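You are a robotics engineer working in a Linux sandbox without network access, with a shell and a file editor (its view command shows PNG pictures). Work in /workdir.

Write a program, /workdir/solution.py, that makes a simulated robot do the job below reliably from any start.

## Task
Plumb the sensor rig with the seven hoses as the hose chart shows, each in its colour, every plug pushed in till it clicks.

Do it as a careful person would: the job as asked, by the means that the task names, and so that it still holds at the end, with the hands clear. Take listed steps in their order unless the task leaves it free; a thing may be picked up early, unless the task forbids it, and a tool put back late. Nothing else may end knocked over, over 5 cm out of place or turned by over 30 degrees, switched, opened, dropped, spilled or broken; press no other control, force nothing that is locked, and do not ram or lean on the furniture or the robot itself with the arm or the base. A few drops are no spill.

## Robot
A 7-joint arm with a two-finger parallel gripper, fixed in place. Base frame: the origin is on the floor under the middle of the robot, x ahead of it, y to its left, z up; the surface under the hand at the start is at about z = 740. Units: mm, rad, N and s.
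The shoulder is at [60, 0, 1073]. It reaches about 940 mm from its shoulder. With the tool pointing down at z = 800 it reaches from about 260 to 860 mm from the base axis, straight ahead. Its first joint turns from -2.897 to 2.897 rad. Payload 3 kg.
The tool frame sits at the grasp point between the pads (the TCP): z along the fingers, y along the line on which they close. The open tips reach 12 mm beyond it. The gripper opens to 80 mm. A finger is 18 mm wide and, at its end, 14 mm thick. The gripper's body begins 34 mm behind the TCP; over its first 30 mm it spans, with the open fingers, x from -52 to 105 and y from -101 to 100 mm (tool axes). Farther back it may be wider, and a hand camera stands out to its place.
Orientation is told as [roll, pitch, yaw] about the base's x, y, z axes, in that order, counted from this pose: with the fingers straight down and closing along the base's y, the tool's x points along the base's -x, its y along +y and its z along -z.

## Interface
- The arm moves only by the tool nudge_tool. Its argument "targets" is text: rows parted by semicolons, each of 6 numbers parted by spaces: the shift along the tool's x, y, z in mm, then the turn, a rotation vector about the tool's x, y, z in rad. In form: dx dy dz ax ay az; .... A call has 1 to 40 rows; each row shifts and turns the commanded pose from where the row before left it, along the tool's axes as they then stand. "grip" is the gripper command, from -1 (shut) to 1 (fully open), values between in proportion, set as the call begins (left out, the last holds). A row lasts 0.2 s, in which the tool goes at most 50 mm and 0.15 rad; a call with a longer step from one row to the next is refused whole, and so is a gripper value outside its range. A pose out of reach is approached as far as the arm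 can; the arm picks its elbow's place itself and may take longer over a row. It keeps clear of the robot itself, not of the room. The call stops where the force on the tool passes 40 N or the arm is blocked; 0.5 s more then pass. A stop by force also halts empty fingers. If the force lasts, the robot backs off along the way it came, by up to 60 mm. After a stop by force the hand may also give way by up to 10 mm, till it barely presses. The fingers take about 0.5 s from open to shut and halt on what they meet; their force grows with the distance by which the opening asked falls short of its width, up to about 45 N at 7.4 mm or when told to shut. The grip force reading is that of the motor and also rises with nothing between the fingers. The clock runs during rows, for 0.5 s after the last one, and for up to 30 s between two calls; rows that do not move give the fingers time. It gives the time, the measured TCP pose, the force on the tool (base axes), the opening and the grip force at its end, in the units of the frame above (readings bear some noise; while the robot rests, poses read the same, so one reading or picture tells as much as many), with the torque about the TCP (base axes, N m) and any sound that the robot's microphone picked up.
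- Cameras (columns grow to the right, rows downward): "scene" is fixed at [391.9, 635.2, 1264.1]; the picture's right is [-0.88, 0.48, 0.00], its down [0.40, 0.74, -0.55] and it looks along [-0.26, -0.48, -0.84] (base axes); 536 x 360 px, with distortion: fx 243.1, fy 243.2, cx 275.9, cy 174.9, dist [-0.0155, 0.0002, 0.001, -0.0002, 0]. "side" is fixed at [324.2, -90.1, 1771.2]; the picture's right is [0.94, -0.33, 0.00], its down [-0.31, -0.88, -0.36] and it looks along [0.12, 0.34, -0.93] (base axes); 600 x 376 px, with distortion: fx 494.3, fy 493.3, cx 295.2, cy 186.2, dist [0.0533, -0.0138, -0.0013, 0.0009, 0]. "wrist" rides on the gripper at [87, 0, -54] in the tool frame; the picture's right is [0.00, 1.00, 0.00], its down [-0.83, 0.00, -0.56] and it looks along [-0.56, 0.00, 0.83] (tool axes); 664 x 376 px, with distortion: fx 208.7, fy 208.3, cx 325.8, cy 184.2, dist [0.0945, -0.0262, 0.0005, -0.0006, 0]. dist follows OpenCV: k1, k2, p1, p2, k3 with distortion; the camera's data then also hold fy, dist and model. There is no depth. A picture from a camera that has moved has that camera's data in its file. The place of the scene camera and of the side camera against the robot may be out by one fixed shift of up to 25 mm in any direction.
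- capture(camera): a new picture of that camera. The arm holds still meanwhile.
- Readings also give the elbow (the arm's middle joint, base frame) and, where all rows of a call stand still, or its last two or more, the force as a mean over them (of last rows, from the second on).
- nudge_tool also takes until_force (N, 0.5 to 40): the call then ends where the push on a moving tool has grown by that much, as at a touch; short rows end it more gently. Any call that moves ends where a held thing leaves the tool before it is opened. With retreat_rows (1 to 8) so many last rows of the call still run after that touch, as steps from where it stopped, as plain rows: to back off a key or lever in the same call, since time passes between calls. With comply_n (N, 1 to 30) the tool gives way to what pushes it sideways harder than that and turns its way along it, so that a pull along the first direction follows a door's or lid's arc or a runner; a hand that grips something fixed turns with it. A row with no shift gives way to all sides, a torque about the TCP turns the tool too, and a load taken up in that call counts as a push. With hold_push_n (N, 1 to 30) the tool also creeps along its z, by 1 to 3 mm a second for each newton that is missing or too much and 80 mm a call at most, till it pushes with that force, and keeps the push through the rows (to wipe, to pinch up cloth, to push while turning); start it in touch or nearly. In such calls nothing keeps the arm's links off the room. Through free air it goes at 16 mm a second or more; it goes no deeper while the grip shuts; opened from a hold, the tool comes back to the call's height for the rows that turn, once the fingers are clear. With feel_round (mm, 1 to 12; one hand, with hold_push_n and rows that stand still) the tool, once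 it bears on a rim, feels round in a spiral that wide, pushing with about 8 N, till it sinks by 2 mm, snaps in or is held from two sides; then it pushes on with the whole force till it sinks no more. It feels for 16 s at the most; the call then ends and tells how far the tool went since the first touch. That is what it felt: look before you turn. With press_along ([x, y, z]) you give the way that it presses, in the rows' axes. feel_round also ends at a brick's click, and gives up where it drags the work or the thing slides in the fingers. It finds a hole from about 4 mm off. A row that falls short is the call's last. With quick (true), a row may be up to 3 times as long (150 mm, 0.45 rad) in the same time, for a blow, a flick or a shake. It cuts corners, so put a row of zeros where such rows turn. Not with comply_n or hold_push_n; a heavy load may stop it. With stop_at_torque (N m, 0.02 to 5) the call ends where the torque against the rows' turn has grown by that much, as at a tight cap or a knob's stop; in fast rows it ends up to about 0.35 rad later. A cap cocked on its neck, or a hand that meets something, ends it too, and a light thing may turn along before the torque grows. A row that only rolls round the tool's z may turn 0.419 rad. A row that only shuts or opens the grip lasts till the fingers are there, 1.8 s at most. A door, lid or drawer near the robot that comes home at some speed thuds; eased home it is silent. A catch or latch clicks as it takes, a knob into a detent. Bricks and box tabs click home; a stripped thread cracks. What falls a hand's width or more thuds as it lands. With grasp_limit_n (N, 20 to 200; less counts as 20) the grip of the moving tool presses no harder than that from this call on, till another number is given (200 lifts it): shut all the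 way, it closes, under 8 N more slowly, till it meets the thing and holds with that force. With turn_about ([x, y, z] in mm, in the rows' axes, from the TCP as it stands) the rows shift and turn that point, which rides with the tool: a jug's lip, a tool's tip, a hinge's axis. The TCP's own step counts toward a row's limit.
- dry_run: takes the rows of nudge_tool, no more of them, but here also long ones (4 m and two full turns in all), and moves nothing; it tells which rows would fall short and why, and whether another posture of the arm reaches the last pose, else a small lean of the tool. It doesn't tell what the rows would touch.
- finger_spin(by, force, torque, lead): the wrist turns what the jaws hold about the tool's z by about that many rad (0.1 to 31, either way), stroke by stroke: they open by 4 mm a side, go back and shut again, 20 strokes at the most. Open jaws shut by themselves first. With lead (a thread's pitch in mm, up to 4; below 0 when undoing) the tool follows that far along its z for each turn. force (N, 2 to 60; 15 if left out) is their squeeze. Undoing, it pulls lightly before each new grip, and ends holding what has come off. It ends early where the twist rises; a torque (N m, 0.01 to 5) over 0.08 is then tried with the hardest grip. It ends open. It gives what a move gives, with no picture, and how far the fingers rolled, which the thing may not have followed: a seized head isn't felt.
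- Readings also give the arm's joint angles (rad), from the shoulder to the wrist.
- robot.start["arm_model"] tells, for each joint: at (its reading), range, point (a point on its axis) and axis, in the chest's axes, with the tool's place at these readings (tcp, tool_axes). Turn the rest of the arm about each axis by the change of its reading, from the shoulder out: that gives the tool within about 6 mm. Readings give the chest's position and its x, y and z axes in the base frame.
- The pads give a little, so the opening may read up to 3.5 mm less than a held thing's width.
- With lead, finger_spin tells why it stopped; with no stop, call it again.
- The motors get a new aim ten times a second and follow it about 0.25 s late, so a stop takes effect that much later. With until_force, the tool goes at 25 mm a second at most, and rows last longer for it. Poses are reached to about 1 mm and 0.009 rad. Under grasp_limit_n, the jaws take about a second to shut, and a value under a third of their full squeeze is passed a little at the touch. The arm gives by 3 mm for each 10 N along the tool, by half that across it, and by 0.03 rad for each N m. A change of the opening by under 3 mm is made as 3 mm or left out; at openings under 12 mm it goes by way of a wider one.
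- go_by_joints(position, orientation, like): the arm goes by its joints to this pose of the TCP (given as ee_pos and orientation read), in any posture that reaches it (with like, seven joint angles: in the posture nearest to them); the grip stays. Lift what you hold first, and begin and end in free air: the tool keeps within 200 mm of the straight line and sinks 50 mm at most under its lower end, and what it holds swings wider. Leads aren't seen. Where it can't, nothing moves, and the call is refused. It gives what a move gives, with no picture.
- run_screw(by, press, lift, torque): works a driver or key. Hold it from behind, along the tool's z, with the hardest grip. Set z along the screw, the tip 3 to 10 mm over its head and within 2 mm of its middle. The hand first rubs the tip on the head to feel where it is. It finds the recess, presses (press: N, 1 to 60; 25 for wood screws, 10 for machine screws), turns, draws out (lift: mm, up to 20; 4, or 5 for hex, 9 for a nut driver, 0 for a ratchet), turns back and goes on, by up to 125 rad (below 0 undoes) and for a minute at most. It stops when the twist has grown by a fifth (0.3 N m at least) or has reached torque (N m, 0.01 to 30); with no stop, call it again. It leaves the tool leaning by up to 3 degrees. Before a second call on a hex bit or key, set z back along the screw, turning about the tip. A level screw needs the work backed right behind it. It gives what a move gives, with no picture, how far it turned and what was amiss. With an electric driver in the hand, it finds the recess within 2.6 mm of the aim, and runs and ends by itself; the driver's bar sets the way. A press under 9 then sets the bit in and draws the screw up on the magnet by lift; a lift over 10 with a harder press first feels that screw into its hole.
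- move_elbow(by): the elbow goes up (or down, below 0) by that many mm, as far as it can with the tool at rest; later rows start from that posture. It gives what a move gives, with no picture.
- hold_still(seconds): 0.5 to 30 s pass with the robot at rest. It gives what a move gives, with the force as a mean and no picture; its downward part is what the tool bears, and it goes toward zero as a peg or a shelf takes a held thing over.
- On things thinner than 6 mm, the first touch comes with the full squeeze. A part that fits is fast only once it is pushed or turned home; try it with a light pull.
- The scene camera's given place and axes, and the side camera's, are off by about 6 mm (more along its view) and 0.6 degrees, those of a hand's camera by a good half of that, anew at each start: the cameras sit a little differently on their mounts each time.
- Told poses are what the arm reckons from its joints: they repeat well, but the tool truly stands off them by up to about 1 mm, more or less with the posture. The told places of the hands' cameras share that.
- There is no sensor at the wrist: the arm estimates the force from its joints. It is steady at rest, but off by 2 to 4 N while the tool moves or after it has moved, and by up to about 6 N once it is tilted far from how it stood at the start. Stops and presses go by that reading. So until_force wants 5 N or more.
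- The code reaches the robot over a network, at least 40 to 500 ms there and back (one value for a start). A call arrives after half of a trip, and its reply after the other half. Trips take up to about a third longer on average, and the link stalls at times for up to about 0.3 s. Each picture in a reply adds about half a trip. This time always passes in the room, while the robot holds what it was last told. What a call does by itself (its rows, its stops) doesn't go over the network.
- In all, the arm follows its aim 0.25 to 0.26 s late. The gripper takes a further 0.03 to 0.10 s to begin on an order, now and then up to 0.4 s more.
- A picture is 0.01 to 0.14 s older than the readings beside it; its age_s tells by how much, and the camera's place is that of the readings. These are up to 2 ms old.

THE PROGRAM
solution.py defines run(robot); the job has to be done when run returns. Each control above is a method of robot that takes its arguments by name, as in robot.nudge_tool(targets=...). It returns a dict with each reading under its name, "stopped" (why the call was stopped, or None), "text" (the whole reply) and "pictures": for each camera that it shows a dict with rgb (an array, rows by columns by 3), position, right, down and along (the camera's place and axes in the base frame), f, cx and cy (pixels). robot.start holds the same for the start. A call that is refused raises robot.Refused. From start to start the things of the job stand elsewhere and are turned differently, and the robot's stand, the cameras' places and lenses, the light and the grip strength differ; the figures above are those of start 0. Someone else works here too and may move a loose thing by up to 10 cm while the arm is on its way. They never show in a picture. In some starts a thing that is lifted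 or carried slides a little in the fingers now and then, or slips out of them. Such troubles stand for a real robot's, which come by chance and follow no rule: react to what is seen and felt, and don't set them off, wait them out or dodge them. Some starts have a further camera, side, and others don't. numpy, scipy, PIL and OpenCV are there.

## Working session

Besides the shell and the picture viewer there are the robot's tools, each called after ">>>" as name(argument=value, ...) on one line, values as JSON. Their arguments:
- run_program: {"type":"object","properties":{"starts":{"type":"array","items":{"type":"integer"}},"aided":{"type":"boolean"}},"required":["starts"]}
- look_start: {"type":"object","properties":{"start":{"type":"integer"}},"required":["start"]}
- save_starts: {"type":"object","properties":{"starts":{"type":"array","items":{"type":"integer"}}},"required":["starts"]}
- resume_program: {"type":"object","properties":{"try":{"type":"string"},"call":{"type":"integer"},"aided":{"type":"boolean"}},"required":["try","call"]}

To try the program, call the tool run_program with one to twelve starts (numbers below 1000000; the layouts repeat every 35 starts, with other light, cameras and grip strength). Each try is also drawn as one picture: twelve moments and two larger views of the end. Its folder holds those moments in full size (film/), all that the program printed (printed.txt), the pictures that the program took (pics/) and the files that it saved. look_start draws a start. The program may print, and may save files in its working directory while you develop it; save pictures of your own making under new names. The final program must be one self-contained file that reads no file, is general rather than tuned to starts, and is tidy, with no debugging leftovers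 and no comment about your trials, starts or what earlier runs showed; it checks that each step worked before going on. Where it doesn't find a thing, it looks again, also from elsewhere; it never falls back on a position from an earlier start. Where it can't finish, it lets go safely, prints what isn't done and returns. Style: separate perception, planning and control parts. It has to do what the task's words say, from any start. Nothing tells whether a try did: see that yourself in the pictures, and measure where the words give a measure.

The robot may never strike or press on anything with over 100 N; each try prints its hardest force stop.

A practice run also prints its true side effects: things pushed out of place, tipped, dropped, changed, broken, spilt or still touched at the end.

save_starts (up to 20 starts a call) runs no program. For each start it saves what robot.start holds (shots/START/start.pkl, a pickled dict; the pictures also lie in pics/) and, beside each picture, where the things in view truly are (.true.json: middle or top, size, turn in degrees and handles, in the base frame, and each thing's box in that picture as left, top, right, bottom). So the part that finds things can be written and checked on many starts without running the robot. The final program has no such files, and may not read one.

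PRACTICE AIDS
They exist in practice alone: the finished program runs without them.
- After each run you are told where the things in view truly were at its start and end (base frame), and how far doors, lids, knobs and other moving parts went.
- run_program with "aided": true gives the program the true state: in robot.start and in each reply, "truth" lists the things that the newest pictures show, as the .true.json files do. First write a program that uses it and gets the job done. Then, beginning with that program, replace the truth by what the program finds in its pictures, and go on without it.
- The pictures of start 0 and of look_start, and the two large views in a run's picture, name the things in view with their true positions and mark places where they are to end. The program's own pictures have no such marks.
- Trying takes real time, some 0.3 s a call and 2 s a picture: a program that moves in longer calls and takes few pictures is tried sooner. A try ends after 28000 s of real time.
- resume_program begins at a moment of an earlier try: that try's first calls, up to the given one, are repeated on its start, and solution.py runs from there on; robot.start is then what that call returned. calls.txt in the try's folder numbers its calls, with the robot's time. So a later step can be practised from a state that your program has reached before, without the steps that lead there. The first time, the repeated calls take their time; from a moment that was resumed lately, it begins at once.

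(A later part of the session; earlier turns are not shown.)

```bash
cd /workdir; sed -n 600,1125p solution.py
```

```text
BIN = level_grid(np.array([120.0, -620.0, 130.0]), 120, 120, 20).reshape(-1, 3)


def ring(centre, radius):
    return np.array([centre + radius * level(angle) for angle in deg(np.arange(0, 360, 45))])


def distance_to_segments(point, segments):
    """The level distance from a point to the nearest of some segments."""
    distances = [np.inf]
    for start, end in segments:
        way, offset = (end - start)[:2], (point - start)[:2]
        distances.append(np.linalg.norm(offset - way * np.clip(offset @ way / (way @ way), 0, 1)))
    return min(distances)


def hose_span(plug):
    """The stretch that a plug and its half of a folded hose take up on a mat."""
    return plug.centre + TIP * plug.axis, plug.centre - 160 * plug.axis


class Obstacles:
    """Points on everything rigid that the hand could meet."""

    def __init__(self, rig, seated, lying, mats):
        tops = [np.stack(np.meshgrid(np.linspace(x0, x1, (x1 - x0) // 8), np.linspace(y0, y1, (y1 - y0) // 8), top), -1)
                for x0, x1, y0, y1, top in BLOCKS]
        beside_mats = mats.outside(rig.to_base(CHART_FACE * [0, 1, 0] + CHART_FACE[0] * [1, 0, 0])) > 130
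        points = [rig.to_base(part.reshape(-1, 3)) for part in tops + [CHART_FACE[beside_mats], BIN]]
        points += [ring(rig.port(name), 8) for name in PORTS]
        points += [ring(rig.port(name) + UP * height, radius)
                   for name in seated for height, radius in ((12, 6.5), (24, 6.5), (33, 3))]
        for plug in lying:
            side = unit(np.cross(plug.axis, UP))
            points.append([plug.centre + along * plug.axis + BARREL_RADIUS * out
                           for along in (-12, -4, 4, 12) for out in (side, UP, -side)])
        self.points = np.concatenate(points)
        self.ground = rig.origin[2] + MAT
        self._planes = {}

    def clearance(self, pose, opening):
        """How far the hand stays from everything; the fingers, which have to go close, get 4 mm extra."""
        if opening not in self._planes:
            self._planes[opening] = [np.unique(ConvexHull(part).equations.round(6), axis=0)
                                     for part in finger_corners(opening) + list(HAND)]
        near = pose.to_tool(self.points[np.linalg.norm(self.points - pose.position, axis=1) < 340])
        gaps = [(near @ planes[:, :3].T + planes[:, 3]).max(axis=1).min(initial=99) for planes in self._planes[opening]]
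        above_ground = pose.to_base(np.concatenate(HAND))[:, 2].min() - self.ground + MAT
        return min(gaps[0] + 4, gaps[1] + 4, above_ground, *gaps[2:])


def crowding(clearance):
    return 3 * max(0.0, 9 - clearance)


def stretch(position, axes):
    """How far the wrist is from the shoulder with the tool at this place."""
    way = position - WRIST * axes[:, 2] - SHOULDER
    along = way @ axes[:, 2]
    return np.hypot(along, np.sqrt(max(0.0, way @ way - along ** 2)) - 88)


def wrist_angle(pose):
    """About where the last joint stands at a pose, with the elbow up."""
    axes = pose.axes
    way = pose.position - WRIST * axes[:, 2] - SHOULDER
    length = np.clip(stretch(pose.position, axes), 100, FOREARM + UPPER_ARM - 5)
    dip = np.arccos((FOREARM ** 2 + length ** 2 - UPPER_ARM ** 2) / (2 * FOREARM * length)) - np.arcsin(unit(way)[2])
    x, y, _ = (level(heading_of(way)) * np.cos(dip) - UP * np.sin(dip)) @ axes
    return WRIST_STOP - np.pi + wrap(np.arctan2(y, -x) - WRIST_STOP + np.pi)


def near_wrist_stop(pose):
    """A cost that grows as a pose nears the angles that the last joint cannot take."""
    margin = abs(np.degrees(wrap(wrist_angle(pose) - WRIST_STOP)))
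    return max(0.0, 35 - margin) + 4 * max(0.0, 24 - margin)


def unwound(pose, wrist=None):
    """A pose's heading, counted so that turning between two of them avoids the wrist's stop."""
    by_wrist = heading_of(pose.position) + np.pi - (wrist_angle(pose) if wrist is None else wrist)
    return by_wrist + wrap(pose.heading - by_wrist)


def overreach(pose):
    """A cost that grows as the arm has to stretch for a pose."""
    length = stretch(pose.position, pose.axes)
    return 0.5 * max(0.0, length - 650) + 5 * max(0.0, length - FULL_STRETCH)


def leaned_into_reach(position, axes):
    """The tool's axes, leaned away from the shoulder as far as it takes to reach a place."""
    if stretch(position, axes) <= FULL_STRETCH + 5:
        return axes
    outward = unit(position - SHOULDER)
    hinge, most = unit(np.cross(axes[:, 2], outward)), max(0.0, np.arccos(axes[:, 2] @ outward) - deg(25))

    def leaned(angle):
        return Rotation.from_rotvec(angle * hinge).as_matrix() @ axes

    def excess(angle):
        return stretch(position, leaned(angle)) - FULL_STRETCH - 5

    return leaned(most if excess(most) > 0 else brentq(excess, 0, most))


def viewing(point, heading, tilt, distance):
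    """The pose from which the hand's camera looks at a point."""
    return Pose.placing(CAMERA + CAMERA_LOOKS * distance, point, heading, tilt)


def lying_hold(lean):
    """The hold on a lying plug, with the fingertips just clear of the ground."""
    axis, down = np.array([np.cos(lean), 0, np.sin(lean)]), np.array([-np.sin(lean), 0, np.cos(lean)])
    depth = 12 * np.cos(lean) + 9 * abs(np.sin(lean)) - BARREL_RADIUS + 1
    return Hold(5 * max(0.0, lean / deg(45)) * axis + depth * down, lean)


def grasp(plug, lean, skew=0.0):
    """The pose that takes a lying plug, and the hold it gives."""
    hold = lying_hold(lean)
    return Pose.placing(hold.centre, plug.centre, heading_of(plug.axis) + skew, -lean - np.arcsin(plug.axis[2])), hold


def ground_gap(plug, pose):
    """How far the fingertips of a grasp are above the ground that the plug rests on."""
    sine, cosine = abs(plug.axis[2]), np.linalg.norm(plug.axis[:2])
    ground = plug.centre[2] - max(BARREL_HALF * sine + BARREL_RADIUS * cosine, (TIP - BALL) * sine + BALL)
    return pose.to_base(finger_corners(OPENING)[0])[:, 2].min() - ground


def plan_grasps(plug, obstacles):
    """The free ways to take a plug as (cost, pose, hold), the best first."""
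    options = []
    for lean, skew in itertools.product((45, 40, 35, 30, 15, 0, -15), (0, 10, -10, 20, -20)):
        pose, hold = grasp(plug, deg(lean), deg(skew))
        clearance = obstacles.clearance(pose, OPENING)
        if clearance > 1 and abs(pose.tilt) < deg(55) and stretch(pose.position, pose.axes) < FULL_STRETCH - 3:
            cost = 45 - lean + 100 * (hold.lean < LEAST_LEAN) + 0.9 * abs(skew) + crowding(clearance + 4)
            options.append((cost + overreach(pose) + 0.2 * near_wrist_stop(pose), pose, hold))
    return sorted(options, key=lambda option: option[0])


def side_looks(pose, obstacles):
    """Poses beside a grasp from which the camera sees whether the plug lies flat, the freest first."""
    left = level(pose.heading + np.pi / 2)
    looks = [pose.shifted(UP * height + left * side * way)
             for height, side in ((70, 110), (120, 130)) for way in (1, -1)]
    room = [min(obstacles.clearance(look, OPENING), 60) - 0.3 * look.position[2] for look in looks]
    return [looks[i] for i in np.argsort(room)[::-1] if obstacles.clearance(looks[i], OPENING) > 15]


def firm_hold(tilt):
    """The hold on a plug that stands upright well inside the pads of a hand with this tilt."""
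    return Hold(np.array([-2.0, 0.0, 11.5]), np.pi / 2 - tilt)


@dataclass
class Insertion:
    """The poses with the slanted tip just short of the port's post, with the plug turned upright
    against the post, with the plug home, and with the plug home in a firm hold."""
    at_post: Pose
    turned: Pose
    home: Pose
    firm: Pose

    @staticmethod
    def into(port, hold, heading, tilt):
        upright = hold.upright(tilt)
        touching = port - (POST_RADIUS + BALL) * level(heading) - 3.5 * UP
        against_riding_up = np.interp(hold.lean, deg([30, 45]), [2.5, 0]) * UP
        return Insertion(Pose.placing(hold.ball, touching - against_riding_up - 4.5 * level(heading), heading, tilt),
                         Pose.placing(upright.ball, touching, heading, tilt),
                         Pose.placing(upright.centre, port + UP * BARREL_HALF, heading, tilt),
                         Pose.placing(firm_hold(tilt).centre, port + UP * BARREL_HALF, heading, tilt))


def insertions(port, hold, obstacles):
    """The free ways to plug into a port as (cost, insertion)."""
    options = []
    for heading, tilt in itertools.product(deg(np.arange(0, 360, 10)), (10, 15, 20, 25, 30)):
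        insertion = Insertion.into(port, hold, heading, deg(tilt))
        clearance = obstacles.clearance(insertion.home, 22.0)
        if clearance > 1 and stretch(insertion.home.position, insertion.home.axes) < FULL_STRETCH - 8:
            clearance = min(clearance, obstacles.clearance(insertion.at_post, 12.0) + 2,
                            obstacles.clearance(insertion.firm, 22.0) + 1)
            if clearance > 1:
                cost = 1.2 * abs(tilt - 21) + crowding(clearance) + near_wrist_stop(insertion.home)
                options.append((cost, insertion))
    return options


def off_line(pose, trailing):
    """A cost for how far a hand is turned from having its hose trail behind it towards a heading."""
    return 0.2 * abs(np.degrees(wrap(pose.heading - trailing - np.pi)))


def landing(far_plug):
    """The pose from which the far plug of a hanging hose is lowered to the bench."""
    inward = -far_plug.axis
    return Pose(far_plug.centre - 30 * inward, heading_of(inward), deg(-30)).at_height(HANGING_Z)


def dragging(turn, curl):
    """A cost for how much a turn of the hand drags at the far plug that it has just laid down.

    A hose keeps the curl that it was supplied with; a turn against the curl does little harm.
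    """
    turn = np.degrees(turn)
    with_curl = np.maximum(0, turn * curl - 15) if curl else 0.6 * np.maximum(0, abs(turn) - 30)
    return 0.1 * abs(turn) + with_curl + 0.6 * np.maximum(0, abs(turn) - 60)


def over_the_hoses(goal, hold, anchor):
    """The pose above a goal that is as high over the other hoses as the held one allows."""
    if anchor is None:
        return goal.at_height(TRAVEL_Z - 15)
    span = goal.to_base(hold.centre - 25 * hold.axis) - anchor - 34 * UP
    rise = np.sqrt(max(0.0, HOSE_REACH ** 2 - span[:2] @ span[:2])) - span[2]
    return goal.at_height(np.clip(goal.position[2] + rise, TRAVEL_Z - 15, FREE_Z + 15))


def hemmed_in(plug, obstacles, spare):
    """A cost that grows as a lying plug has less room among the spare hoses and rigid things."""
    spans = [hose_span(other) for other in spare]
    room = min(distance_to_segments(plug.centre + along * plug.axis, spans) for along in (-30, 10, 50))
    steep, shallow = (grasp(plug, deg(lean))[0] for lean in (35, 45))
    return (3 * max(0.0, 50 - room) + 0.2 * max(0.0, 100 - room)
            + crowding(obstacles.clearance(steep.shifted(-10 * plug.axis), OPENING))
            + 0.3 * crowding(obstacles.clearance(shallow, OPENING)))


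class Mats:
    """The parts of the two mats that the hoses took up: flat ground to lay plugs on."""

    def __init__(self, rig, plugs):
        self.height = rig.origin[2] + MAT + BARREL_RADIUS
        self.edges = []
        for on_left in (True, False):
            side = [plug for plug in plugs if (rig.to_rig(plug.centre)[1] > 0) == on_left]
            if side:
                behind = -unit(sum(plug.axis * np.sign(plug.axis @ (rig.origin - plug.centre)) for plug in side))
                corners = np.concatenate([ring(plug.centre + way * behind, 10) for plug in side for way in (0, 140)])
                self.edges.append(ConvexHull(corners[:, :2]).equations)
        if not self.edges:
            raise Trouble("no hoses were found")

    def outside(self, points):
        """How far points lie off the mats."""
        return np.min([(points[..., :2] @ edges[:, :2].T + edges[:, 2]).max(axis=-1) for edges in self.edges], axis=0)

    def cost_of_lying(self, centre, heading, obstacles, spare):
        """How hard it would be to take up a plug that is laid down here, and that plug.

        The hose may spring aside as it is let go, so the places to its left and right count too.
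        """
        plug, *sprung = (Plug(np.r_[(centre + 55 * side * level(heading + np.pi / 2))[:2], self.height],
                              level(heading + side * deg(25))) for side in (0, 1, -1))
        cost = 2 * max(0.0, self.outside(centre) + 15)
        if cost < 150:
            steep, shallow = (grasp(plug, deg(lean))[0] for lean in (35, 45))
            cost += hemmed_in(plug, obstacles, spare) + 0.4 * near_wrist_stop(steep) + overreach(shallow)
        if cost > 150:
            return 150 + cost, plug
        return cost + 0.3 * sum(min(150, hemmed_in(other, obstacles, spare)) for other in sprung), plug


def plan_lay_out(rig, ways_in, taken, curl, mats, obstacles, spare):
    """Choose the port to be plugged first and where the far plug of the hose is laid meanwhile.

    `ways_in` holds the insertions for each of the hose's two ports. Both the spot where the plug lands
    and the one that it is drawn to have to be handy. Gives (cost, port, far plug).
    """
    options, bearings = [], deg(np.arange(0, 360, 3))
    for name, other in itertools.permutations(ways_in):
        port, second = rig.port(name), rig.port(other)
        costs, headings = np.array([(cost, unwound(way.home)) for cost, way in ways_in[name]] or [(500, 0)]).T
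        lying, plugs = zip(*[mats.cost_of_lying(port + LAY_DISTANCE * level(bearing), bearing, obstacles, spare)
                             for bearing in bearings])
        for bearing, landed, plug in zip(bearings, lying, plugs):
            line = port + np.outer(np.arange(0, LAY_DISTANCE, 10), level(bearing))
            twist = abs(unwound(Pose(second, heading_of(second - port), 0)) - unwound(Pose(plug.centre, bearing, 0)))
            effort = (40 * np.mean(rig.floor(line) > rig.origin[2]) + 12 * twist
                      + 0.02 * np.linalg.norm(plug.centre - taken.centre))
            turns = headings - unwound(landing(plug))
            drawn = np.interp(bearing + DRAWN_ROUND * turns, bearings, lying, period=2 * np.pi)
            plugging_in = np.min(costs + dragging(turns, curl) + 0.6 * drawn)
            options.append((0.4 * landed + effort + plugging_in, name, plug))
    return min(options, key=lambda option: option[0])


def plan_set_down(plug, anchor, mats, obstacles, spare, shunned):
    """A handier place for an awkward plug, near where it lay and, if plugged, within its hose's reach.

    Places where it would not stay before are shunned.
    """
    options = []
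    for heading in deg(np.arange(0, 360, 10)):
        if anchor is None:
            places = [(plug.centre + distance * level(heading), heading_of(plug.axis) + deg(turn))
                      for distance in (50, 100, 150, 200, 260) for turn in (-90, -45, 0, 45, 90)]
        else:
            places = [(anchor + distance * level(heading), heading) for distance in (180, 200, 220)]
        for centre, facing in places:
            cost, place = mats.cost_of_lying(centre, facing, obstacles, spare)
            effort = 0.05 * np.linalg.norm(place.centre - plug.centre) + 4 * (1 - place.axis @ plug.axis)
            repeats = sum(np.linalg.norm(place.centre - other.centre) < 40 for other in shunned)
            options.append((cost + effort + 40 * repeats, place))
    return min(options, key=lambda option: option[0])[1]


def facing_rig(plug, rig):
    return plug.axis @ unit(rig.origin - plug.centre)


def has_twin(plug, plugs, rig):
    """Whether a plug still lies as supplied: beside the other end of its hose, facing the rig."""
    return facing_rig(plug, rig) > 0.3 and any(
        other is not plug and other.axis @ plug.axis > 0.85 and np.linalg.norm(other.centre - plug.centre) < 60
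        for other in plugs)


def curl_of(plug, plugs):
    """1 or -1 if the other end of a plug's hose lies alongside on its left or right, else 0."""
    for other in plugs:
        if other.axis @ plug.axis > 0.85 and 20 < np.linalg.norm(other.centre - plug.centre) < 45:
            return np.sign(np.cross(plug.axis, other.centre - plug.centre)[2])
    return 0


# ======================================================================================
# Control
# ======================================================================================

# Ways to shed a hose from the hand: ahead and left in mm, tilt and turn in degrees.
ESCAPES = ((-40, 0, 15, 0), (-40, 0, 15, 0), (0, 50, 0, -30), (0, -100, 0, 60), (60, 50, -30, -30),
           (50, 0, -30, 0), (-30, 50, 30, 45), (-30, -100, 30, -90), (0, 50, -30, 45), (0, 0, 0, 0))


class Trouble(Exception):
    """A step that did not work out."""


class Arm:
    """The robot's controls in terms of poses."""

    def __init__(self, robot):
        self.robot = robot
        self.reading = robot.start
        self.aim = self.pose.position
        self.clicked = False
        self.popped = False

    def note(self, reply):
        """Keep a reply's readings and sounds."""
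        if "ee_pos" in reply and "orientation" in reply:
            self.reading = reply
        self.clicked |= "snap" in str(reply.get("heard"))
        self.popped |= "pop" in str(reply.get("heard"))
        return reply

    @property
    def axes(self):
        return Rotation.from_euler("xyz", self.reading["orientation"]).as_matrix() @ np.diag([-1.0, 1.0, -1.0])

    @property
    def pose(self):
        axes = self.axes
        return Pose(np.array(self.reading["ee_pos"], float),
                    np.arctan2(axes[0, 1], -axes[1, 1]), np.arctan2(-axes[2, 0], -axes[2, 2]))

    @property
    def force(self):
        return np.array(self.reading.get("mean force") or self.reading["force"], float)

    @property
    def width(self):
        return self.reading["grip_width"]

    @property
    def wound_heading(self):
        """The hand's heading, counted on as the wrist has turned."""
        return unwound(self.pose, self.reading["joint angles"][6])

    def _rows(self, poses, step, turn):
        """Rows that lead through the poses in steps of at most `step` and `turn`."""
        rows, position, axes = [], self.aim, self.axes
        start = np.r_[position, self.wound_heading, self.pose.tilt]
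        for pose in poses:
            turning = wrap(pose.heading - start[3])
            if abs(turning) > deg(10) or near_wrist_stop(pose) == 0:
                turning = unwound(pose) - start[3]
            change = np.r_[pose.position - start[:3], turning, pose.tilt - start[4]]
            count = int(max(1, np.ceil(np.linalg.norm(change[:3]) / step), np.ceil(np.linalg.norm(change[3:]) / turn)))
            for stage in start + np.outer(np.arange(1, count + 1) / count, change):
                way = stage[:3] - position
                twist = Rotation.from_matrix(axes.T @ leaned_into_reach(stage[:3], tool_axes(*stage[3:]))).as_rotvec()
                parts = int(np.linalg.norm(twist) / (1.05 * turn)) + 1
                for _ in range(parts):
                    rows.append(np.r_[axes.T @ way, twist] / parts)
                    axes = axes @ Rotation.from_rotvec(twist / parts).as_matrix()
                position = stage[:3]
            start = start + change
        return rows

    @staticmethod
    def _text(rows):
        return "; ".join(" ".join("%.5f" % value for value in row) for row in rows)

    def _send(self, rows, end, **options):
        """Run rows that end at the position `end`; tells whether all of them ran."""
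        for first in range(0, len(rows), 40):
            if self.note(self.robot.nudge_tool(targets=self._text(rows[first:first + 40]), **options))["stopped"]:
                self.aim = self.pose.position
                return False
        self.aim = end
        return True

    def reaches(self, *poses):
        if stretch(poses[-1].position, poses[-1].axes) > FULL_STRETCH + 5:
            return False
        return "every row is in reach" in self.robot.dry_run(targets=self._text(self._rows(poses, 250, 0.7)[:40]))

    def feel(self, *poses, speed=20.0, force=7.0, **options):
        """Move slowly through poses; tells whether something was touched on the way."""
        return not self._send(self._rows(poses, speed * 0.2, 0.05), poses[-1].position, until_force=force, **options)

    def move(self, *poses, speed=240.0, **options):
        """Move through free air."""
        ran = self._send(self._rows(poses, speed * 0.2, 0.14), poses[-1].position, **options)
        miss = self.pose.position - self.aim
        self.aim = self.aim + miss * (1.0 if np.linalg.norm(miss) > 3 else 0.4)
        wanted = leaned_into_reach(poses[-1].position, poses[-1].axes)
        if not ran or np.linalg.norm(miss) > 12 or (self.axes * wanted).sum() < 2.98:
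            raise Trouble(self.reading["stopped"] or "a pose was out of reach")

    def shift(self, *shifts, rest=0, **options):
        """Shift the commanded pose by one vector a row, then stand still for `rest` rows."""
        rows = [np.r_[self.axes.T @ shift, 0, 0, 0] for shift in shifts] + [np.zeros(6)] * rest
        return self._send(rows, self.aim + np.sum(shifts, axis=0), **options)

    def rock(self, turn, point, shift):
        """Turn the hand about a point of the room while shifting it; tells whether nothing stopped it."""
        row = np.r_[self.axes.T @ shift, self.axes.T @ turn] / 3
        return self._send([row] * 3, self.aim + shift + np.cross(turn, self.aim - point),
                          turn_about=self.pose.to_tool(point).tolist())

    def grip(self, opening, **options):
        self.shift(rest=1, grip=opening / 40 - 1, **options)

    def unfold(self):
        """Bring the arm by its joints back into an easy posture, high over the bench."""
        self.shift(*[UP * np.clip(HANGING_Z - 40 - self.pose.position[2], 0, 160) / 4] * 4)
        bearing = heading_of(self.pose.position)
        posture = [bearing, -0.25, 0.0, 2.4, 0.0, 1.0, -0.8]
        for radius, height in ((450, HANGING_Z), (520, HANGING_Z + 60), (400, HANGING_Z - 40)):
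            try:
                self.note(self.robot.go_by_joints(position=(radius * level(bearing) + UP * height).tolist(),
                                                  orientation=[0.0, 0.0, float(wrap(bearing + 0.8))], like=posture))
                break
            except self.robot.Refused:
                continue
        self.aim = self.pose.position

    @property
    def skew(self):
        """How far the shoulder has turned away from the hand."""
        wrist = self.pose.position - WRIST * self.axes[:, 2]
        return abs(wrap(self.reading["joint angles"][0] - heading_of(wrist - SHOULDER)))

    def raise_elbow(self):
        """The elbow wanders off to a side as the hand turns, which brings joints to their stops."""
        if self.skew > 0.35:
            self.note(self.robot.move_elbow(by=250))

    def withdraw(self):
        """Rise from among the hoses, backing out from under any that has caught on the hand."""
        for ahead, left, tilt, turn in ESCAPES:
            here = self.pose
            if here.position[2] > FREE_Z - 10 or not self.feel(here.at_height(FREE_Z), speed=25, force=9):
                return
            here = self.pose.shifted(UP * -10)
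            aside = Pose(here.position + ahead * level(here.heading) + left * level(here.heading + np.pi / 2),
                         here.heading + deg(turn), np.clip(here.tilt + deg(tilt), -0.8, 0.9))
            self.feel(here, aside, speed=25)
        raise Trouble("the hand is caught in the hoses")

    def over(self, pose):
        """The way to a pose above the hoses: straight up from here if need be, then across."""
        here = self.pose
        rise = [here.at_height(TRAVEL_Z)] if here.position[2] < TRAVEL_Z - 10 else []
        return rise + [pose.at_height(max(TRAVEL_Z, pose.position[2]))]


class Eye:
    """The hand's camera."""

    def __init__(self, arm):
        self.arm = arm
        self.error = np.zeros(6)
        self.gains = np.ones(3)

    def look(self):
        picture = self.arm.note(self.arm.robot.capture(camera="wrist"))["pictures"]["wrist"]
        return View(picture, self.error, self.gains, self.arm.pose, finger_corners(self.arm.width) + [PALM_EDGE])

    def look_from(self, *choices):
        """A view from the first of some poses that is in reach."""
        for pose in choices:
            way = self.arm.over(pose)
            if self.arm.reaches(*way):
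                self.arm.move(*way)
                return self.look()
        raise Trouble("no place to look from is in reach")

    def look_over(self, point, offsets, turn=0.0):
        """Views of a point from the robot's side, the hand offset (outward, sideways) for each."""
        outward = heading_of(point)
        return [self.look_from(*[
            viewing(point + (out - back) * level(outward) + side * level(outward + np.pi / 2),
                    outward + np.pi + turn + deg(twist), deg(-12), 280)
            for twist in (0, 45, -45) for back in (0, 60, 120, 200, 280)]) for out, side in offsets]


RIG_MIDDLE = (20, -65, 55)
ROUND_LOOKS = ((100, -30, 270), (180, -10, 230), (265, 10, 260), (265, -35, 230))   # heading, tilt, distance
```

```bash
cd /workdir; sed -n 1125,1450p solution.py
```

```text
ROUND_LOOKS = ((100, -30, 270), (180, -10, 230), (265, 10, 260), (265, -35, 230))   # heading, tilt, distance
CLOSE_LOOKS = ((-20, -40), (70, 40))
WIDE_LOOKS = ((-70, -40), (40, 50), (150, -40))
HOLE_SEARCH = ((0, 0), (0, 1.8), (0, -1.8), (-2, 0), (2, 0), (0, 3.6), (0, -3.6))
OVER_TURN = 0.6         # the pads spring back by about so much after they have been made to slip
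# Steps of a push as (force in N, rocking in degrees): in the hold that turned the plug, and in a firm one.
FIRST_PUSH = ((24, 0), (24, 1), (25, 1), (25, 2), (25, 0))
FIRM_PUSH = ((26, 0), (30, 0), (32, 0), (30, 1), (30, 1), (30, 2.5), (30, 2), (30, 3.5), (30, 2.5), (32, 0))
GIVE = 0.45             # of the arm along the tool, in mm for each N
SETBACKS = 20


class Plumber:
    """Carries out the job, one plug at a time."""

    def __init__(self, robot):
        self.arm = Arm(robot)
        self.eye = Eye(self.arm)
        self.rig = None
        self.mats = None
        self.seated = set()
        self.lying = {colour: [] for colour, _ in CHART}
        self.tried = []
        self.expected = {}
        self.hose = ""
        self.holding = None
        self.taken = None
        self.laid = None
        self.set_downs = []
        self.stuck = set()
        self.setbacks = 0

    @property
    def anchor(self):
        """The place of the port that already holds one end of the hose in work."""
        return next((self.rig.port(name) for name in self.hose if name in self.seated), None)

    # ---- finding things ----

    def look_round(self, rig, turn):
        """Views of the rig from three of its sides."""
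        middle = rig.to_base(RIG_MIDDLE)
        return [self.eye.look_from(*[viewing(middle, rig.yaw + deg(heading + turn + offset), deg(tilt), distance)
                                     for offset in (0, 20, -20, 45, -45)])
                for heading, tilt, distance in ROUND_LOOKS]

    def calibrate(self, views, guesses):
        """Measure the rig's pose and the camera's mounting together; tells whether enough ports agreed."""
        rig, error, agreeing = max((fit_rig(views, guess, np.zeros(6), free_camera=True) for guess in guesses),
                                   key=lambda fit: fit[2])
        if agreeing >= 20:
            self.rig, self.eye.error = rig, error
        for view in views:
            view.correct(self.eye.error)
        return agreeing >= 20

    def locate_rig(self):
        """Find the rig roughly, then measure it from all round; gives the views."""
        guesses = rig_guesses([View(picture) for picture in self.arm.robot.start["pictures"].values()])
        self.arm.grip(OPENING)
        for turn in (0, 30, -30, 15, -15, 45, -45, 0):
            if guesses:
                views = self.look_round(guesses[0], turn / 2)
            else:
                bench = 560 * level(deg(turn)) + UP * BENCH_Z
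                views = [self.eye.look_from(viewing(bench, deg(turn + 180), deg(-20), 420))]
            guesses = rig_guesses(views)
            if len(views) > 1 and guesses and self.calibrate(views, guesses):
                self.eye.gains = colour_gains(views, self.rig)
                return views
        raise Trouble("the rig was not made out")

    def survey(self):
        """Find the rig, and the hoses on both of its sides; the far-flung views also sharpen the calibration."""
        round_rig = self.locate_rig()
        left, right = self.rig.to_base([(0, 200, MAT), (0, -320, MAT)])
        over_left, over_right = (self.eye.look_over(centre, WIDE_LOOKS) for centre in (left, right))
        self.calibrate(round_rig + over_left + over_right, [self.rig])
        self.spot(over_left, ("red", "yellow", "blue", "green"), left, 230)
        self.spot(over_right, ("white",), right, 230)
        self.mats = Mats(self.rig, self.loose())

    def spot(self, views, colours, centre, reach, on_rig=False):
        """Renew what is known about the loose plugs around a point."""
        standing = [Plug(self.rig.port(name) + UP * BARREL_HALF, -UP) for name in self.seated]
        for colour in colours:
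            found = [plug for plug in loose_plugs(views, colour, self.rig, centre, reach, on_rig)
                     if apart(plug, standing, 13)]
            elsewhere = [plug for plug in self.lying[colour]
                         if np.abs(plug.centre - centre)[:2].max() > reach and apart(plug, found, 12)]
            self.lying[colour] = found + elsewhere

    def forget(self, colour, plugs):
        self.lying[colour] = [plug for plug in self.lying[colour] if plug not in plugs]

    def loose(self, but=()):
        return [plug for plugs in self.lying.values() for plug in plugs if plug not in but]

    def obstacles(self, but=()):
        return Obstacles(self.rig, self.seated, self.loose(but), self.mats)

    def hose_ends(self, colour, plug):
        """The known plugs of the hose that a plug belongs to."""
        return [other for other in self.lying[colour]
                if colour != "white" or np.linalg.norm(other.centre - plug.centre) < 45]

    def ways_in(self, hold):
        obstacles = self.obstacles()
        return {name: insertions(self.rig.port(name), hold, obstacles) for name in self.hose}

    def cost_of_starting(self, colour, plug, ways_in):
        """How hard it is to take a new hose by this plug and to lay out its other end."""
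        grasps = plan_grasps(plug, self.obstacles(but=[plug]))
        ends = self.hose_ends(colour, plug)
        laying, _, _ = plan_lay_out(self.rig, ways_in, plug, curl_of(plug, ends), self.mats,
                                    self.obstacles(ends), self.loose(ends))
        failures = sum(np.linalg.norm(plug.centre - place) < 15 for place in self.tried)
        return (grasps[0][0] if grasps else 500) + laying + 150 * failures + 0.03 * np.linalg.norm(plug.centre[:2])

    def choose_plug(self, colour):
        """The known plug to take next: the free end of the hose in work, or one of a new hose."""
        plugs, anchor = self.lying[colour], self.anchor
        expected = self.expected.get(self.hose, anchor)
        supplied = [plug for plug in plugs if has_twin(plug, plugs, self.rig)]
        if expected is None:
            ways_in = self.ways_in(lying_hold(deg(45)))
            return min(supplied or plugs, key=lambda plug: self.cost_of_starting(colour, plug, ways_in), default=None)
        if colour == "white" and anchor is not None:
            plugs = [plug for plug in plugs if not has_twin(plug, plugs, self.rig) and facing_rig(plug, self.rig) < 0.7]
        if anchor is not None:
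            plugs = [plug for plug in plugs if np.linalg.norm(plug.centre - anchor) < 340]
        return min(plugs, default=None, key=lambda plug: np.linalg.norm(plug.centre - expected)
                   + 150 * sum(np.linalg.norm(plug.centre - place) < 15 for place in self.tried))

    def find_plug(self, colour):
        """Look for the next plug where it should be, then farther round; gives it with the views of it."""
        first = self.expected.get(self.hose)
        if first is None and self.lying[colour]:
            first = getattr(self.choose_plug(colour), "centre", None)
        places = [(first, 130, 0.0, False)] if first is not None else []
        sides = (230, -340) if first is not None and self.rig.to_rig(first)[1] > -60 else (-340, 230)
        places += [(self.rig.to_base((10, y, MAT)), 200, deg(turn), y == -60)
                   for turn in (0, 70) for y in (sides[0], -60, sides[1])]
        for centre, reach, turn, on_rig in places:
            views = self.eye.look_over(centre, WIDE_LOOKS if reach > 150 else CLOSE_LOOKS, turn)
            self.spot(views, [colour], centre, reach, on_rig)
            plug = self.choose_plug(colour)
            if plug and np.abs(plug.centre - centre)[:2].max() < reach + 20:
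                return plug, views
        raise Trouble("no loose %s plug was found" % colour)

    def empty_ports(self):
        return [name for name in PORTS if name not in self.seated]

    def track_rig(self, views, least_shift):
        """Follow the rig if the views show that it has been shifted; tells whether it was."""
        empty = self.empty_ports()
        rig, _, agreeing = fit_rig(views, self.rig, self.eye.error, False, empty)
        needed = min(3, len(empty))
        if agreeing < needed and len(empty) > 3:
            for guess in rig_guesses(views[:1]):
                guess.origin[2] = self.rig.origin[2]
                rig, _, agreeing = fit_rig(views, guess, self.eye.error, False, empty)
                agreeing -= 2
        shift = np.linalg.norm([rig.port(name) - self.rig.port(name) for name in PORTS], axis=1).max()
        if agreeing < needed or shift < least_shift:
            return False
        self.rig = rig
        return True

    def inspect(self):
        """Look over the rig: a port whose hole shows holds no plug. After a pop, look till one is found."""
        for turn in deg([0, 70, -70]):
            views = self.eye.look_over(self.rig.to_base(RIG_MIDDLE), WIDE_LOOKS, turn)
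            self.track_rig(views, 3)
            emptied = {name for name in self.seated
                       if any(match_port(view, self.rig.port(name), 4.0)[0] > 0.89 for view in views)}
            self.seated -= emptied
            if emptied or not self.arm.popped:
                break
        self.arm.popped = False

    # ---- handling a plug ----

    def plan_grasp(self, plug, obstacles):
        for _, pose, hold in plan_grasps(plug, obstacles)[:12]:
            if self.arm.reaches(*self.arm.over(pose), pose):
                return pose, hold
        raise Trouble("the plug cannot be reached")

    def approach(self, colour, known, views):
        """Come to hover over a plug, measuring it from its side and from above; gives (plug, grasp, hold)."""
        arm, obstacles, plug = self.arm, self.obstacles(but=[known]), known
        as_supplied = has_twin(plug, self.lying[colour], self.rig)
        for _ in range(3):
            pose, hold = self.plan_grasp(plug, obstacles)
            aside = next((look for look in side_looks(pose, obstacles) if arm.reaches(*arm.over(look), look)),
                         pose.shifted(UP * 110))
            arm.move(*arm.over(aside), aside, grip=OPENING / 40 - 1, grasp_limit_n=200)
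            arm.raise_elbow()
            beside = self.eye.look()
            arm.move(pose.at_height(aside.position[2]), pose.shifted(UP * 38 - 6 * level(pose.heading)), speed=100)
            above = self.eye.look()
            seen = measure_plug([beside, above], views, colour, plug, self.rig, as_supplied)
            if outline_match([above], colour, seen, 1.2) < 0.35 or hose_behind([beside, above], colour, seen) < 0.25:
                self.forget(colour, [known])
                raise Trouble("the plug is no longer where it was")
            turned = abs(wrap(heading_of(seen.axis) - heading_of(plug.axis)))
            if np.linalg.norm(seen.centre - plug.centre) < 10 and turned < deg(16):
                return (seen, *grasp(seen, hold.lean, wrap(pose.heading - heading_of(plug.axis))))
            plug = seen
        raise Trouble("the plug was not made out")

    def sweep_clear(self, plug):
        """With one finger standing on a mat, brush the plug away from the mat's edge; gives the shift."""
        arm, left = self.arm, level(self.arm.pose.heading + np.pi / 2)
        away = 26 * max(left, -left, key=lambda way: self.mats.outside(plug.centre + 20 * way))
        arm.shift(UP * 2)
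        arm.feel(arm.pose.shifted(away), speed=25)
        return away

    def lower_fingers(self, plug, pose):
        """Lower the open fingers round a plug, taking their height from the ground beside it."""
        arm, gap = self.arm, ground_gap(plug, pose)
        grounded = pose.position[2] - gap
        if arm.feel(pose.shifted(UP * 30), pose.shifted(UP * 12), speed=25, force=10):
            raise Trouble("something lies over the plug")
        for turn in range(3):
            if turn == 2 and plug.centre[2] < self.rig.origin[2] + BARREL_RADIUS + MAT / 2:
                pose = pose.shifted(self.sweep_clear(plug))
            if not arm.feel(pose.at_height(grounded - 5), speed=9):
                arm.move(pose, speed=25)
                return
            if arm.pose.position[2] < grounded + 4:
                break
        arm.shift(UP * np.clip(pose.position[2] + 3 - arm.pose.position[2], 1, max(1, gap)))

    def pick(self, colour, known, views):
        """Take a lying plug by its barrel; gives the plug as it lay."""
        arm = self.arm
        self.tried.append(known.centre)
        plug, pose, hold = self.approach(colour, known, views)
        self.forget(colour, [known])
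        self.expected[self.hose] = plug.centre
        self.lower_fingers(plug, pose)
        for tries_left in (2, 1, 0):
            arm.grip(0)
            if not 10 < arm.width < 13.5:
                arm.grip(OPENING)
                raise Trouble("the grasp missed the barrel")
            score, seen = fit_held([self.eye.look()], hold)
            slide = (seen.centre - hold.centre) @ hold.axis if score > 0.15 else 0.0
            if not tries_left or not 2 < abs(slide) < 12:
                break
            arm.grip(OPENING)
            arm.shift(*[slide * unit(plug.axis * [1, 1, 0]) / 2] * 2)
        self.tried.pop()
        self.holding = hold
        return plug

    def tow(self, *poses):
        """Move a hose slowly, so that a snag shows before it pulls on the rig."""
        arm = self.arm
        for way in (poses, poses[-1:]):
            if max(-arm.force[2], np.linalg.norm(arm.force[:2])) > 12:
                break
            if not arm.feel(*way, speed=25, force=10):
                return
        raise Trouble("the hose is snagged")

    def check_hold(self):
        if self.arm.width < 9:
            raise Trouble("the plug has slipped out")

    def lay_out(self, insertion, far_plug, lay_clear):
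        """Lift the hose till it hangs, and lay its far plug down on the way to the port."""
        arm, end = self.arm, insertion.at_post.at_height(TRAVEL_Z - 15)
        inward = -far_plug.axis
        above = landing(far_plug)
        if near_wrist_stop(above) or abs(unwound(end) - unwound(above)) > np.pi:
            above = replace(above, heading=end.heading)
        lifted = arm.pose.at_height(HANGING_Z)
        self.tow(lifted if lay_clear else lifted.at_height(CROSSING_Z))
        self.check_hold()
        sides = [self.rig.to_rig(pose.position)[1] for pose in (lifted, above)]
        crossing = [replace(pose, position=self.rig.to_base((-30, side, 0))).at_height(CROSSING_Z)
                    for pose, side in zip((lifted, above), np.clip(sides, -280, 180))]
        arm.move(*(crossing if sides[0] * sides[1] < 0 else []), above.shifted(UP * 20), speed=170)
        self.expected[self.hose] = far_plug.centre
        arm.raise_elbow()
        arm.shift(rest=4)
        self.check_hold()
        landed = above.shifted(UP * -55 + 15 * inward)
        toppled = replace(above.shifted(UP * -125 + 100 * inward), tilt=0.0)
        arm.move(above, landed, toppled, end, speed=100)

    def carry(self, goal, anchor):
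        """Swing the free plug round the plugged end of its hose, which trails behind the hand, to above a goal."""
        arm, here, end = self.arm, self.arm.pose, over_the_hoses(goal, self.holding, anchor)
        outset, target = ((pose.position - anchor) * [1, 1, 0] for pose in (here, end))
        turn = unwound(end) - arm.wound_heading
        swing = turn + wrap(heading_of(target) - heading_of(outset) - turn)
        first, last = (min(140, np.linalg.norm(way)) for way in (outset, target))
        stages = ((0.0, first, 10), (0.25, 80, 70), (0.5, 60, 90), (0.75, 70, 90), (1.0, last, 80))
        way = [Pose(anchor + radius * level(heading_of(outset) + part * swing), here.heading + part * turn,
                    here.tilt + part * (end.tilt - here.tilt)).at_height(TRAVEL_Z + rise)
               for part, radius, rise in stages]
        self.tow(here.shifted(UP * 30 - 10 * unit(outset)), way[0])
        self.check_hold()
        arm.move(*way[1:], end, speed=160)

    def set_down(self):
        """Lay the held plug on a handy spot and let go."""
        arm, hold, anchor = self.arm, self.holding, self.anchor
        place = plan_set_down(self.taken, anchor, self.mats, self.obstacles(), self.loose(), self.set_downs)
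        self.set_downs.append(place)
        pose = Pose.placing(hold.centre, place.centre, heading_of(place.axis), -np.clip(hold.lean, deg(-15), deg(40)))
        if anchor is None:
            self.tow(arm.pose.at_height(max(TRAVEL_Z + 60, arm.pose.position[2])))
            self.tow(pose.at_height(arm.pose.position[2]))
        else:
            self.carry(pose, anchor)
        arm.raise_elbow()
        arm.move(pose.shifted(UP * 40), speed=100)
        if not arm.feel(pose.shifted(UP * 8), speed=20):
            arm.feel(pose.shifted(UP * -MAT), speed=8)
```

```bash
cd /workdir; sed -n 1450,1764p solution.py; ls runs/038_start805748 | grep -v state_
```

```text
            arm.feel(pose.shifted(UP * -MAT), speed=8)
        arm.grip(OPENING)
        self.holding, self.expected[self.hose] = None, place.centre
        arm.withdraw()

    # ---- plugging in ----

    def plan_insertion(self, name, hold, cost_to_hose):
        """The best way into a port, counting what its last pose does to the rest of the hose."""
        options = insertions(self.rig.port(name), hold, self.obstacles())
        for _, insertion in sorted(options, key=lambda option: option[0] + cost_to_hose(option[1].home))[:25]:
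            if self.arm.reaches(*self.arm.over(insertion.at_post), insertion.home):
                return insertion
        raise Trouble("port %s cannot be reached" % name)

    def replan_insertion(self, name, earlier, other_side):
        """A way into a port that turns the hand little from an earlier way, or just enough to differ from it."""
        def cost(home):
            turn = abs(np.degrees(unwound(home) - unwound(earlier.home)))
            return 0.2 * turn + 30 * (other_side and turn < 35)

        return self.plan_insertion(name, self.holding, cost)

    def sight(self, name, facing):
        """Come down over a port, looking at it and at the held plug; gives the port's place."""
        arm, port, views = self.arm, self.rig.port(name), []
        for height in (45, 19):
            arm.move(Pose.placing(self.holding.ball, port + UP * height, *facing), speed=80)
            self.check_hold()
            views.append(self.eye.look())
        score, hold = fit_held(views, self.holding)
        if score > 0.15:
            self.holding = hold
        if not self.holding.sound:
            raise Trouble("the plug has slid in the fingers")
        sightings = [match_port(view, port, 8.0) for view in reversed(views)]
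        return next((seen for score, seen in sightings if score > 0.7), port)

    def turn_upright(self, port, facing):
        """Press the slanted tip against the port's post till the plug hangs straight down."""
        arm, ahead = self.arm, level(facing[0])
        insertion = Insertion.into(port, self.holding, *facing)
        arm.move(insertion.at_post.shifted(UP * 14), speed=40)
        for back in (0, 5, 10):
            low = insertion.at_post.shifted(-back * ahead)
            if not arm.feel(low, speed=10) or arm.pose.position[2] < low.position[2] + 2:
                break
            arm.move(low.at_height(arm.pose.position[2] + 5).shifted(-5 * ahead), speed=20)
        else:
            raise Trouble("there is no room beside the port")
        goal = insertion.turned.position + OVER_TURN * ahead
        arm.shift(*[(goal + 1.2 * ahead - arm.aim) / 10] * 10, until_force=20)
        for _ in range(2):
            short = (goal - arm.pose.position) @ ahead
            if 0.4 < short < 4:
                arm.shift(short * ahead)
        past = (arm.pose.position - insertion.turned.position) @ ahead
        upright = self.holding.upright(facing[1])
        self.holding = upright.turned_to(upright.ball - arm.axes.T @ ahead * past)
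        arm.shift(-2 * ahead, UP * 5, UP * 5)

    def touch(self, point, facing, above, below):
        """Lower the plug's tip onto a point; gives how far it sank below it, None if it met nothing."""
        arm, pose = self.arm, Pose.placing(self.holding.ball, point + UP * BALL, *facing)
        start = pose.shifted(UP * above)
        arm.move(arm.pose.at_height(max(start.position[2], arm.pose.position[2] + 2)), start, speed=25)
        arm.move(start)
        unloaded = arm.force[2]
        if arm.feel(pose.shifted(UP * -below), speed=5, force=6) or arm.force[2] > unloaded + 4:
            return pose.position[2] - arm.pose.position[2]
        return None

    def find_hole(self, port, facing):
        """Feel the top of the port's rim, then dab round its middle till the tip sinks into the hole."""
        ahead, left = level(facing[0]), level(facing[0] + np.pi / 2)
        rim = self.touch(port - 5.5 * ahead, facing, 5, 6)
        for forward, sideways in HOLE_SEARCH if rim is not None else ():
            depth = self.touch(port + forward * ahead + sideways * left - rim * UP, facing, 2.5, 6)
            if depth is None:
                break
            if depth > 0.9:
                return
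        raise Trouble("the port's hole was not found")

    def lag(self, target, ahead):
        """How far the hand is short of where the plug would point at a target if it were upright."""
        return (target - self.arm.pose.position - self.arm.axes @ self.holding.ball) @ ahead

    def stand_over(self, port, ahead):
        """With the tip in the hole and a light grip, shift the hand so that the plug turns upright between the pads."""
        arm, lag = self.arm, self.lag(port, ahead)
        way = np.sign(lag) * ahead
        arm.shift(rest=1, grip=-1, grasp_limit_n=20)
        arm.shift(*[(abs(lag) + 1) * way / 10] * 10, until_force=22)
        arm.shift(np.clip(self.lag(port, way), 0, 2.5) * way)
        arm.shift(-0.8 * way, rest=1, grip=-1, grasp_limit_n=200)

    def push(self, port, facing, steps, keep_lean):
        """Push the plug down till it clicks, rocking it a little and easing forces from the side; then let up."""
        arm, across = self.arm, np.array([level(facing[0]), level(facing[0] + np.pi / 2)])
        lowest = Pose.placing(self.holding.centre, port + UP * (BARREL_HALF - 6), *facing).position[2]
        leaning, eased = np.zeros(3), np.zeros(2)
        arm.shift(*[UP * -1.4] * 4)
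        for turn, (force, angle) in enumerate(steps):
            if arm.clicked or arm.pose.position[2] < lowest:
                break
            errors = 0.2 * across @ arm.force
            if keep_lean:
                errors[0] = 0.7 * self.lag(port + OVER_TURN * across[0], across[0])
            ease = (eased + (errors - errors.clip(-0.25, 0.25)).clip(-0.7, 0.7)).clip(-3.5, 3.5) - eased
            down = np.clip(0.35 * (force - arm.force[2]), 0, 3.5)
            wanted = deg(angle) * level(facing[0] + turn * np.pi / 2)
            if not arm.rock(wanted - leaning, port, ease @ across - UP * down):
                break
            leaning, eased = wanted, eased + ease
        arm.rock(-leaning, port, UP * GIVE * max(0.0, arm.force[2] - 2))

    def regrip(self, port, facing):
        """Let the plug stand in its port and take it again, well inside the pads."""
        arm, left = self.arm, level(facing[0] + np.pi / 2)
        arm.grip(18)
        aside = np.clip((arm.pose.position - port) @ left, -3, 3) * left
        self.holding = firm_hold(facing[1])
        arm.move(Pose.placing(self.holding.centre, port + aside + UP * (BARREL_HALF + 2), *facing), speed=15)
        arm.grip(0)
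        self.check_hold()

    def draw_out(self, port):
        """Work the held plug out of its port; if the rig comes up with it instead, set that back and tell so."""
        arm, start = self.arm, self.arm.pose
        for turn in range(10):
            arm.rock(deg(3 if turn % 4 in (0, 3) else -3) * level(start.heading), port, UP * 3)
            if turn % 2 and arm.pose.position[2] > start.position[2] + 11:
                break
        if arm.force[2] > -7:
            return True
        arm.shift(*[(start.position - arm.aim) / 12] * 12)
        return False

    def push_home(self, name, port, facing):
        """Push the plug in till it clicks, with a fresh hold each time that it sticks."""
        arm, ahead = self.arm, level(facing[0])
        self.holding = self.holding.upright(facing[1])
        arm.clicked = False
        if abs(self.lag(port, ahead)) > 2.5:
            self.stand_over(port, ahead)
        self.push(port, facing, FIRST_PUSH, keep_lean=True)
        for tries_left in (3, 2, 1, 0):
            if arm.clicked:
                return
            self.regrip(port, facing)
            if tries_left == 1 and self.draw_out(port):
                raise Trouble("the plug did not click home")
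            self.push(port, facing, FIRM_PUSH, keep_lean=False)
        if not arm.clicked:
            self.stuck.add(name)

    def seat(self, name, facing):
        """Bring the held plug from high over a port home into it."""
        try:
            port = self.sight(name, facing)
            self.turn_upright(port, facing)
            self.find_hole(port, facing)
            self.push_home(name, port, facing)
        except Trouble:
            self.arm.shift(*[UP * 3] * 6, until_force=12)
            raise

    def insert(self, name, insertion):
        """Plug the held end into a port.

        Rising for a second go sheds any hose that was in the way; a third go comes from another side.
        """
        arm = self.arm
        for goes_left in (2, 1, 0):
            self.check_hold()
            arm.raise_elbow()
            if self.track_rig([self.eye.look()], 6) or not goes_left:
                insertion = self.replan_insertion(name, insertion, other_side=not goes_left)
                arm.move(over_the_hoses(insertion.at_post, self.holding, self.anchor), speed=60)
            try:
                self.seat(name, (insertion.home.heading, insertion.home.tilt))
                break
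            except Trouble:
                if not goes_left or not self.holding.sound or arm.width < 9:
                    raise
                self.tow(over_the_hoses(arm.pose, self.holding, self.anchor))
        self.seated.add(name)
        self.holding = None
        arm.grip(22)
        arm.withdraw()

    def unplug(self, name):
        """Take hold of a seated plug and pull it out."""
        arm, port = self.arm, self.rig.port(name)
        trailing = heading_of(self.expected.get(self.hose, port) - port)
        self.seated.discard(name)
        try:
            pose = self.plan_insertion(name, firm_hold(deg(20)), lambda home: off_line(home, trailing)).firm
        finally:
            self.seated.add(name)
        arm.move(*arm.over(pose), grip=OPENING / 40 - 1, grasp_limit_n=200)
        arm.raise_elbow()
        if arm.feel(pose, speed=25, force=9):
            raise Trouble("the plug in port %s cannot be reached" % name)
        arm.grip(0)
        self.check_hold()
        self.holding, self.taken, arm.clicked = firm_hold(pose.tilt), Plug(port, level(pose.heading)), False
        if not self.draw_out(port):
            self.push(port, (pose.heading, pose.tilt), FIRM_PUSH, keep_lean=False)
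            self.holding = None
            raise Trouble("the plug in port %s did not come out" % name)
        self.check_hold()
        arm.popped = False
        self.seated.discard(name)
        self.stuck.discard(name)

    # ---- the job ----

    def plug_first_end(self, curl, shunned=()):
        """With a free hose in hand, lay out its far end away from shunned places and plug in the held one."""
        _, name, self.laid = plan_lay_out(self.rig, self.ways_in(self.holding), self.taken, curl, self.mats,
                                          self.obstacles(), self.loose() + list(shunned))
        landed = unwound(landing(self.laid))
        insertion = self.plan_insertion(name, self.holding, lambda home: dragging(unwound(home) - landed, curl))
        self.lay_out(insertion, self.laid, lay_clear=curl != 0)
        self.insert(name, insertion)

    def plug_next(self, colour):
        """Plug in one more end of the hose in work."""
        anchor = self.anchor
        self.arm.unfold()
        plug = self.taken = self.pick(colour, *self.find_plug(colour))
        if anchor is None:
            ends = self.hose_ends(colour, plug)
            self.forget(colour, ends)
        if self.holding.lean < LEAST_LEAN or abs(plug.axis[2]) > np.sin(deg(35)):
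            self.set_down()
        elif anchor is None:
            self.plug_first_end(curl_of(plug, ends))
        else:
            name = next(name for name in self.hose if name not in self.seated)
            trailing = heading_of(anchor - self.rig.port(name))
            insertion = self.plan_insertion(name, self.holding, lambda home: off_line(home, trailing))
            self.carry(insertion.at_post, anchor)
            self.insert(name, insertion)

    def start_over(self, colour):
        """The free end of the hose in work cannot be had: unplug the hose and lay it out anew."""
        if colour != "white":
            self.lying[colour] = []
        self.unplug(next(name for name in self.hose if name in self.seated))
        self.tried = []
        self.plug_first_end(0, [self.laid] if self.laid else [])

    def let_go(self):
        """Lay down whatever is held, and raise the hand."""
        arm = self.arm
        try:
            if self.holding and arm.width > 5:
                self.set_down()
        except Trouble as trouble:
            print("putting down:", trouble)
            over_rig = self.rig.floor(ring(arm.pose.position, 60)).max() > self.rig.origin[2]
            lowest = TRAVEL_Z - 40 if over_rig else self.rig.origin[2] + 45
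            arm.feel(arm.pose.at_height(min(arm.pose.position[2], lowest)), speed=25)
        self.holding = None
        arm.grip(OPENING)
        arm.withdraw()

    def plumb(self, colour, ports):
        """Plug in both ends of a hose, with a few tries to spare."""
        self.hose, self.tried, self.laid, self.set_downs = ports, [], None, []
        doubtful, misses = False, 0
        for _ in range(10):
            try:
                if doubtful:
                    self.arm.unfold()
                if doubtful or self.arm.popped:
                    self.inspect()
                if self.seated.issuperset(ports) or self.setbacks > SETBACKS:
                    return
                if misses >= 3 and self.anchor is not None:
                    misses = 0
                    self.start_over(colour)
                else:
                    self.plug_next(colour)
                doubtful, misses = False, 0
            except Trouble as trouble:
                print("%s hose %s-%s: %s" % (colour, *ports, trouble))
                doubtful, misses = True, misses + (self.holding is None)
                self.setbacks += 1
                self.let_go()

    def work(self):
        self.survey()
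        for _ in range(3):
            for colour, ports in CHART:
                self.plumb(colour, ports)
            self.inspect()
            if self.seated.issuperset(PORTS) or self.setbacks > SETBACKS:
                break
        self.arm.unfold()


def run(robot):
    plumber = Plumber(robot)
    try:
        plumber.work()
    except (Trouble, robot.Refused) as trouble:
        print("giving up:", trouble)
        plumber.arm.grip(OPENING)
    for colour, ports in CHART:
        if not (plumber.seated - plumber.stuck).issuperset(ports):
            print("not done: the %s hose from %s to %s" % (colour, *ports))
calls.txt
film
film.png
log.txt
measure_014.pkl
measure_022.pkl
measure_030.pkl
measure_038.pkl
measure_040.pkl
measure_050.pkl
measure_058.pkl
measure_066.pkl
measure_074.pkl
measure_082.pkl
measure_090.pkl
measure_098.pkl
measure_106.pkl
measure_114.pkl
measure_122.pkl
pics
printed.txt
solution.py
```

```bash
cd /workdir; grep -nE "open\(|pickle|import os|np\.(save|load)|imwrite|truth" solution.py; python3 -c "
s=[52517,105019,157523,210024,262525,315026,367527,420029,472530,525032,577533,630008]
print([x%35 for x in s])"; md5sum solution.py
```

```text
[17, 19, 23, 24, 25, 26, 27, 29, 30, 32, 33, 8]
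f6e72bb320b9f60f43e337c92e948b22  solution.py
```

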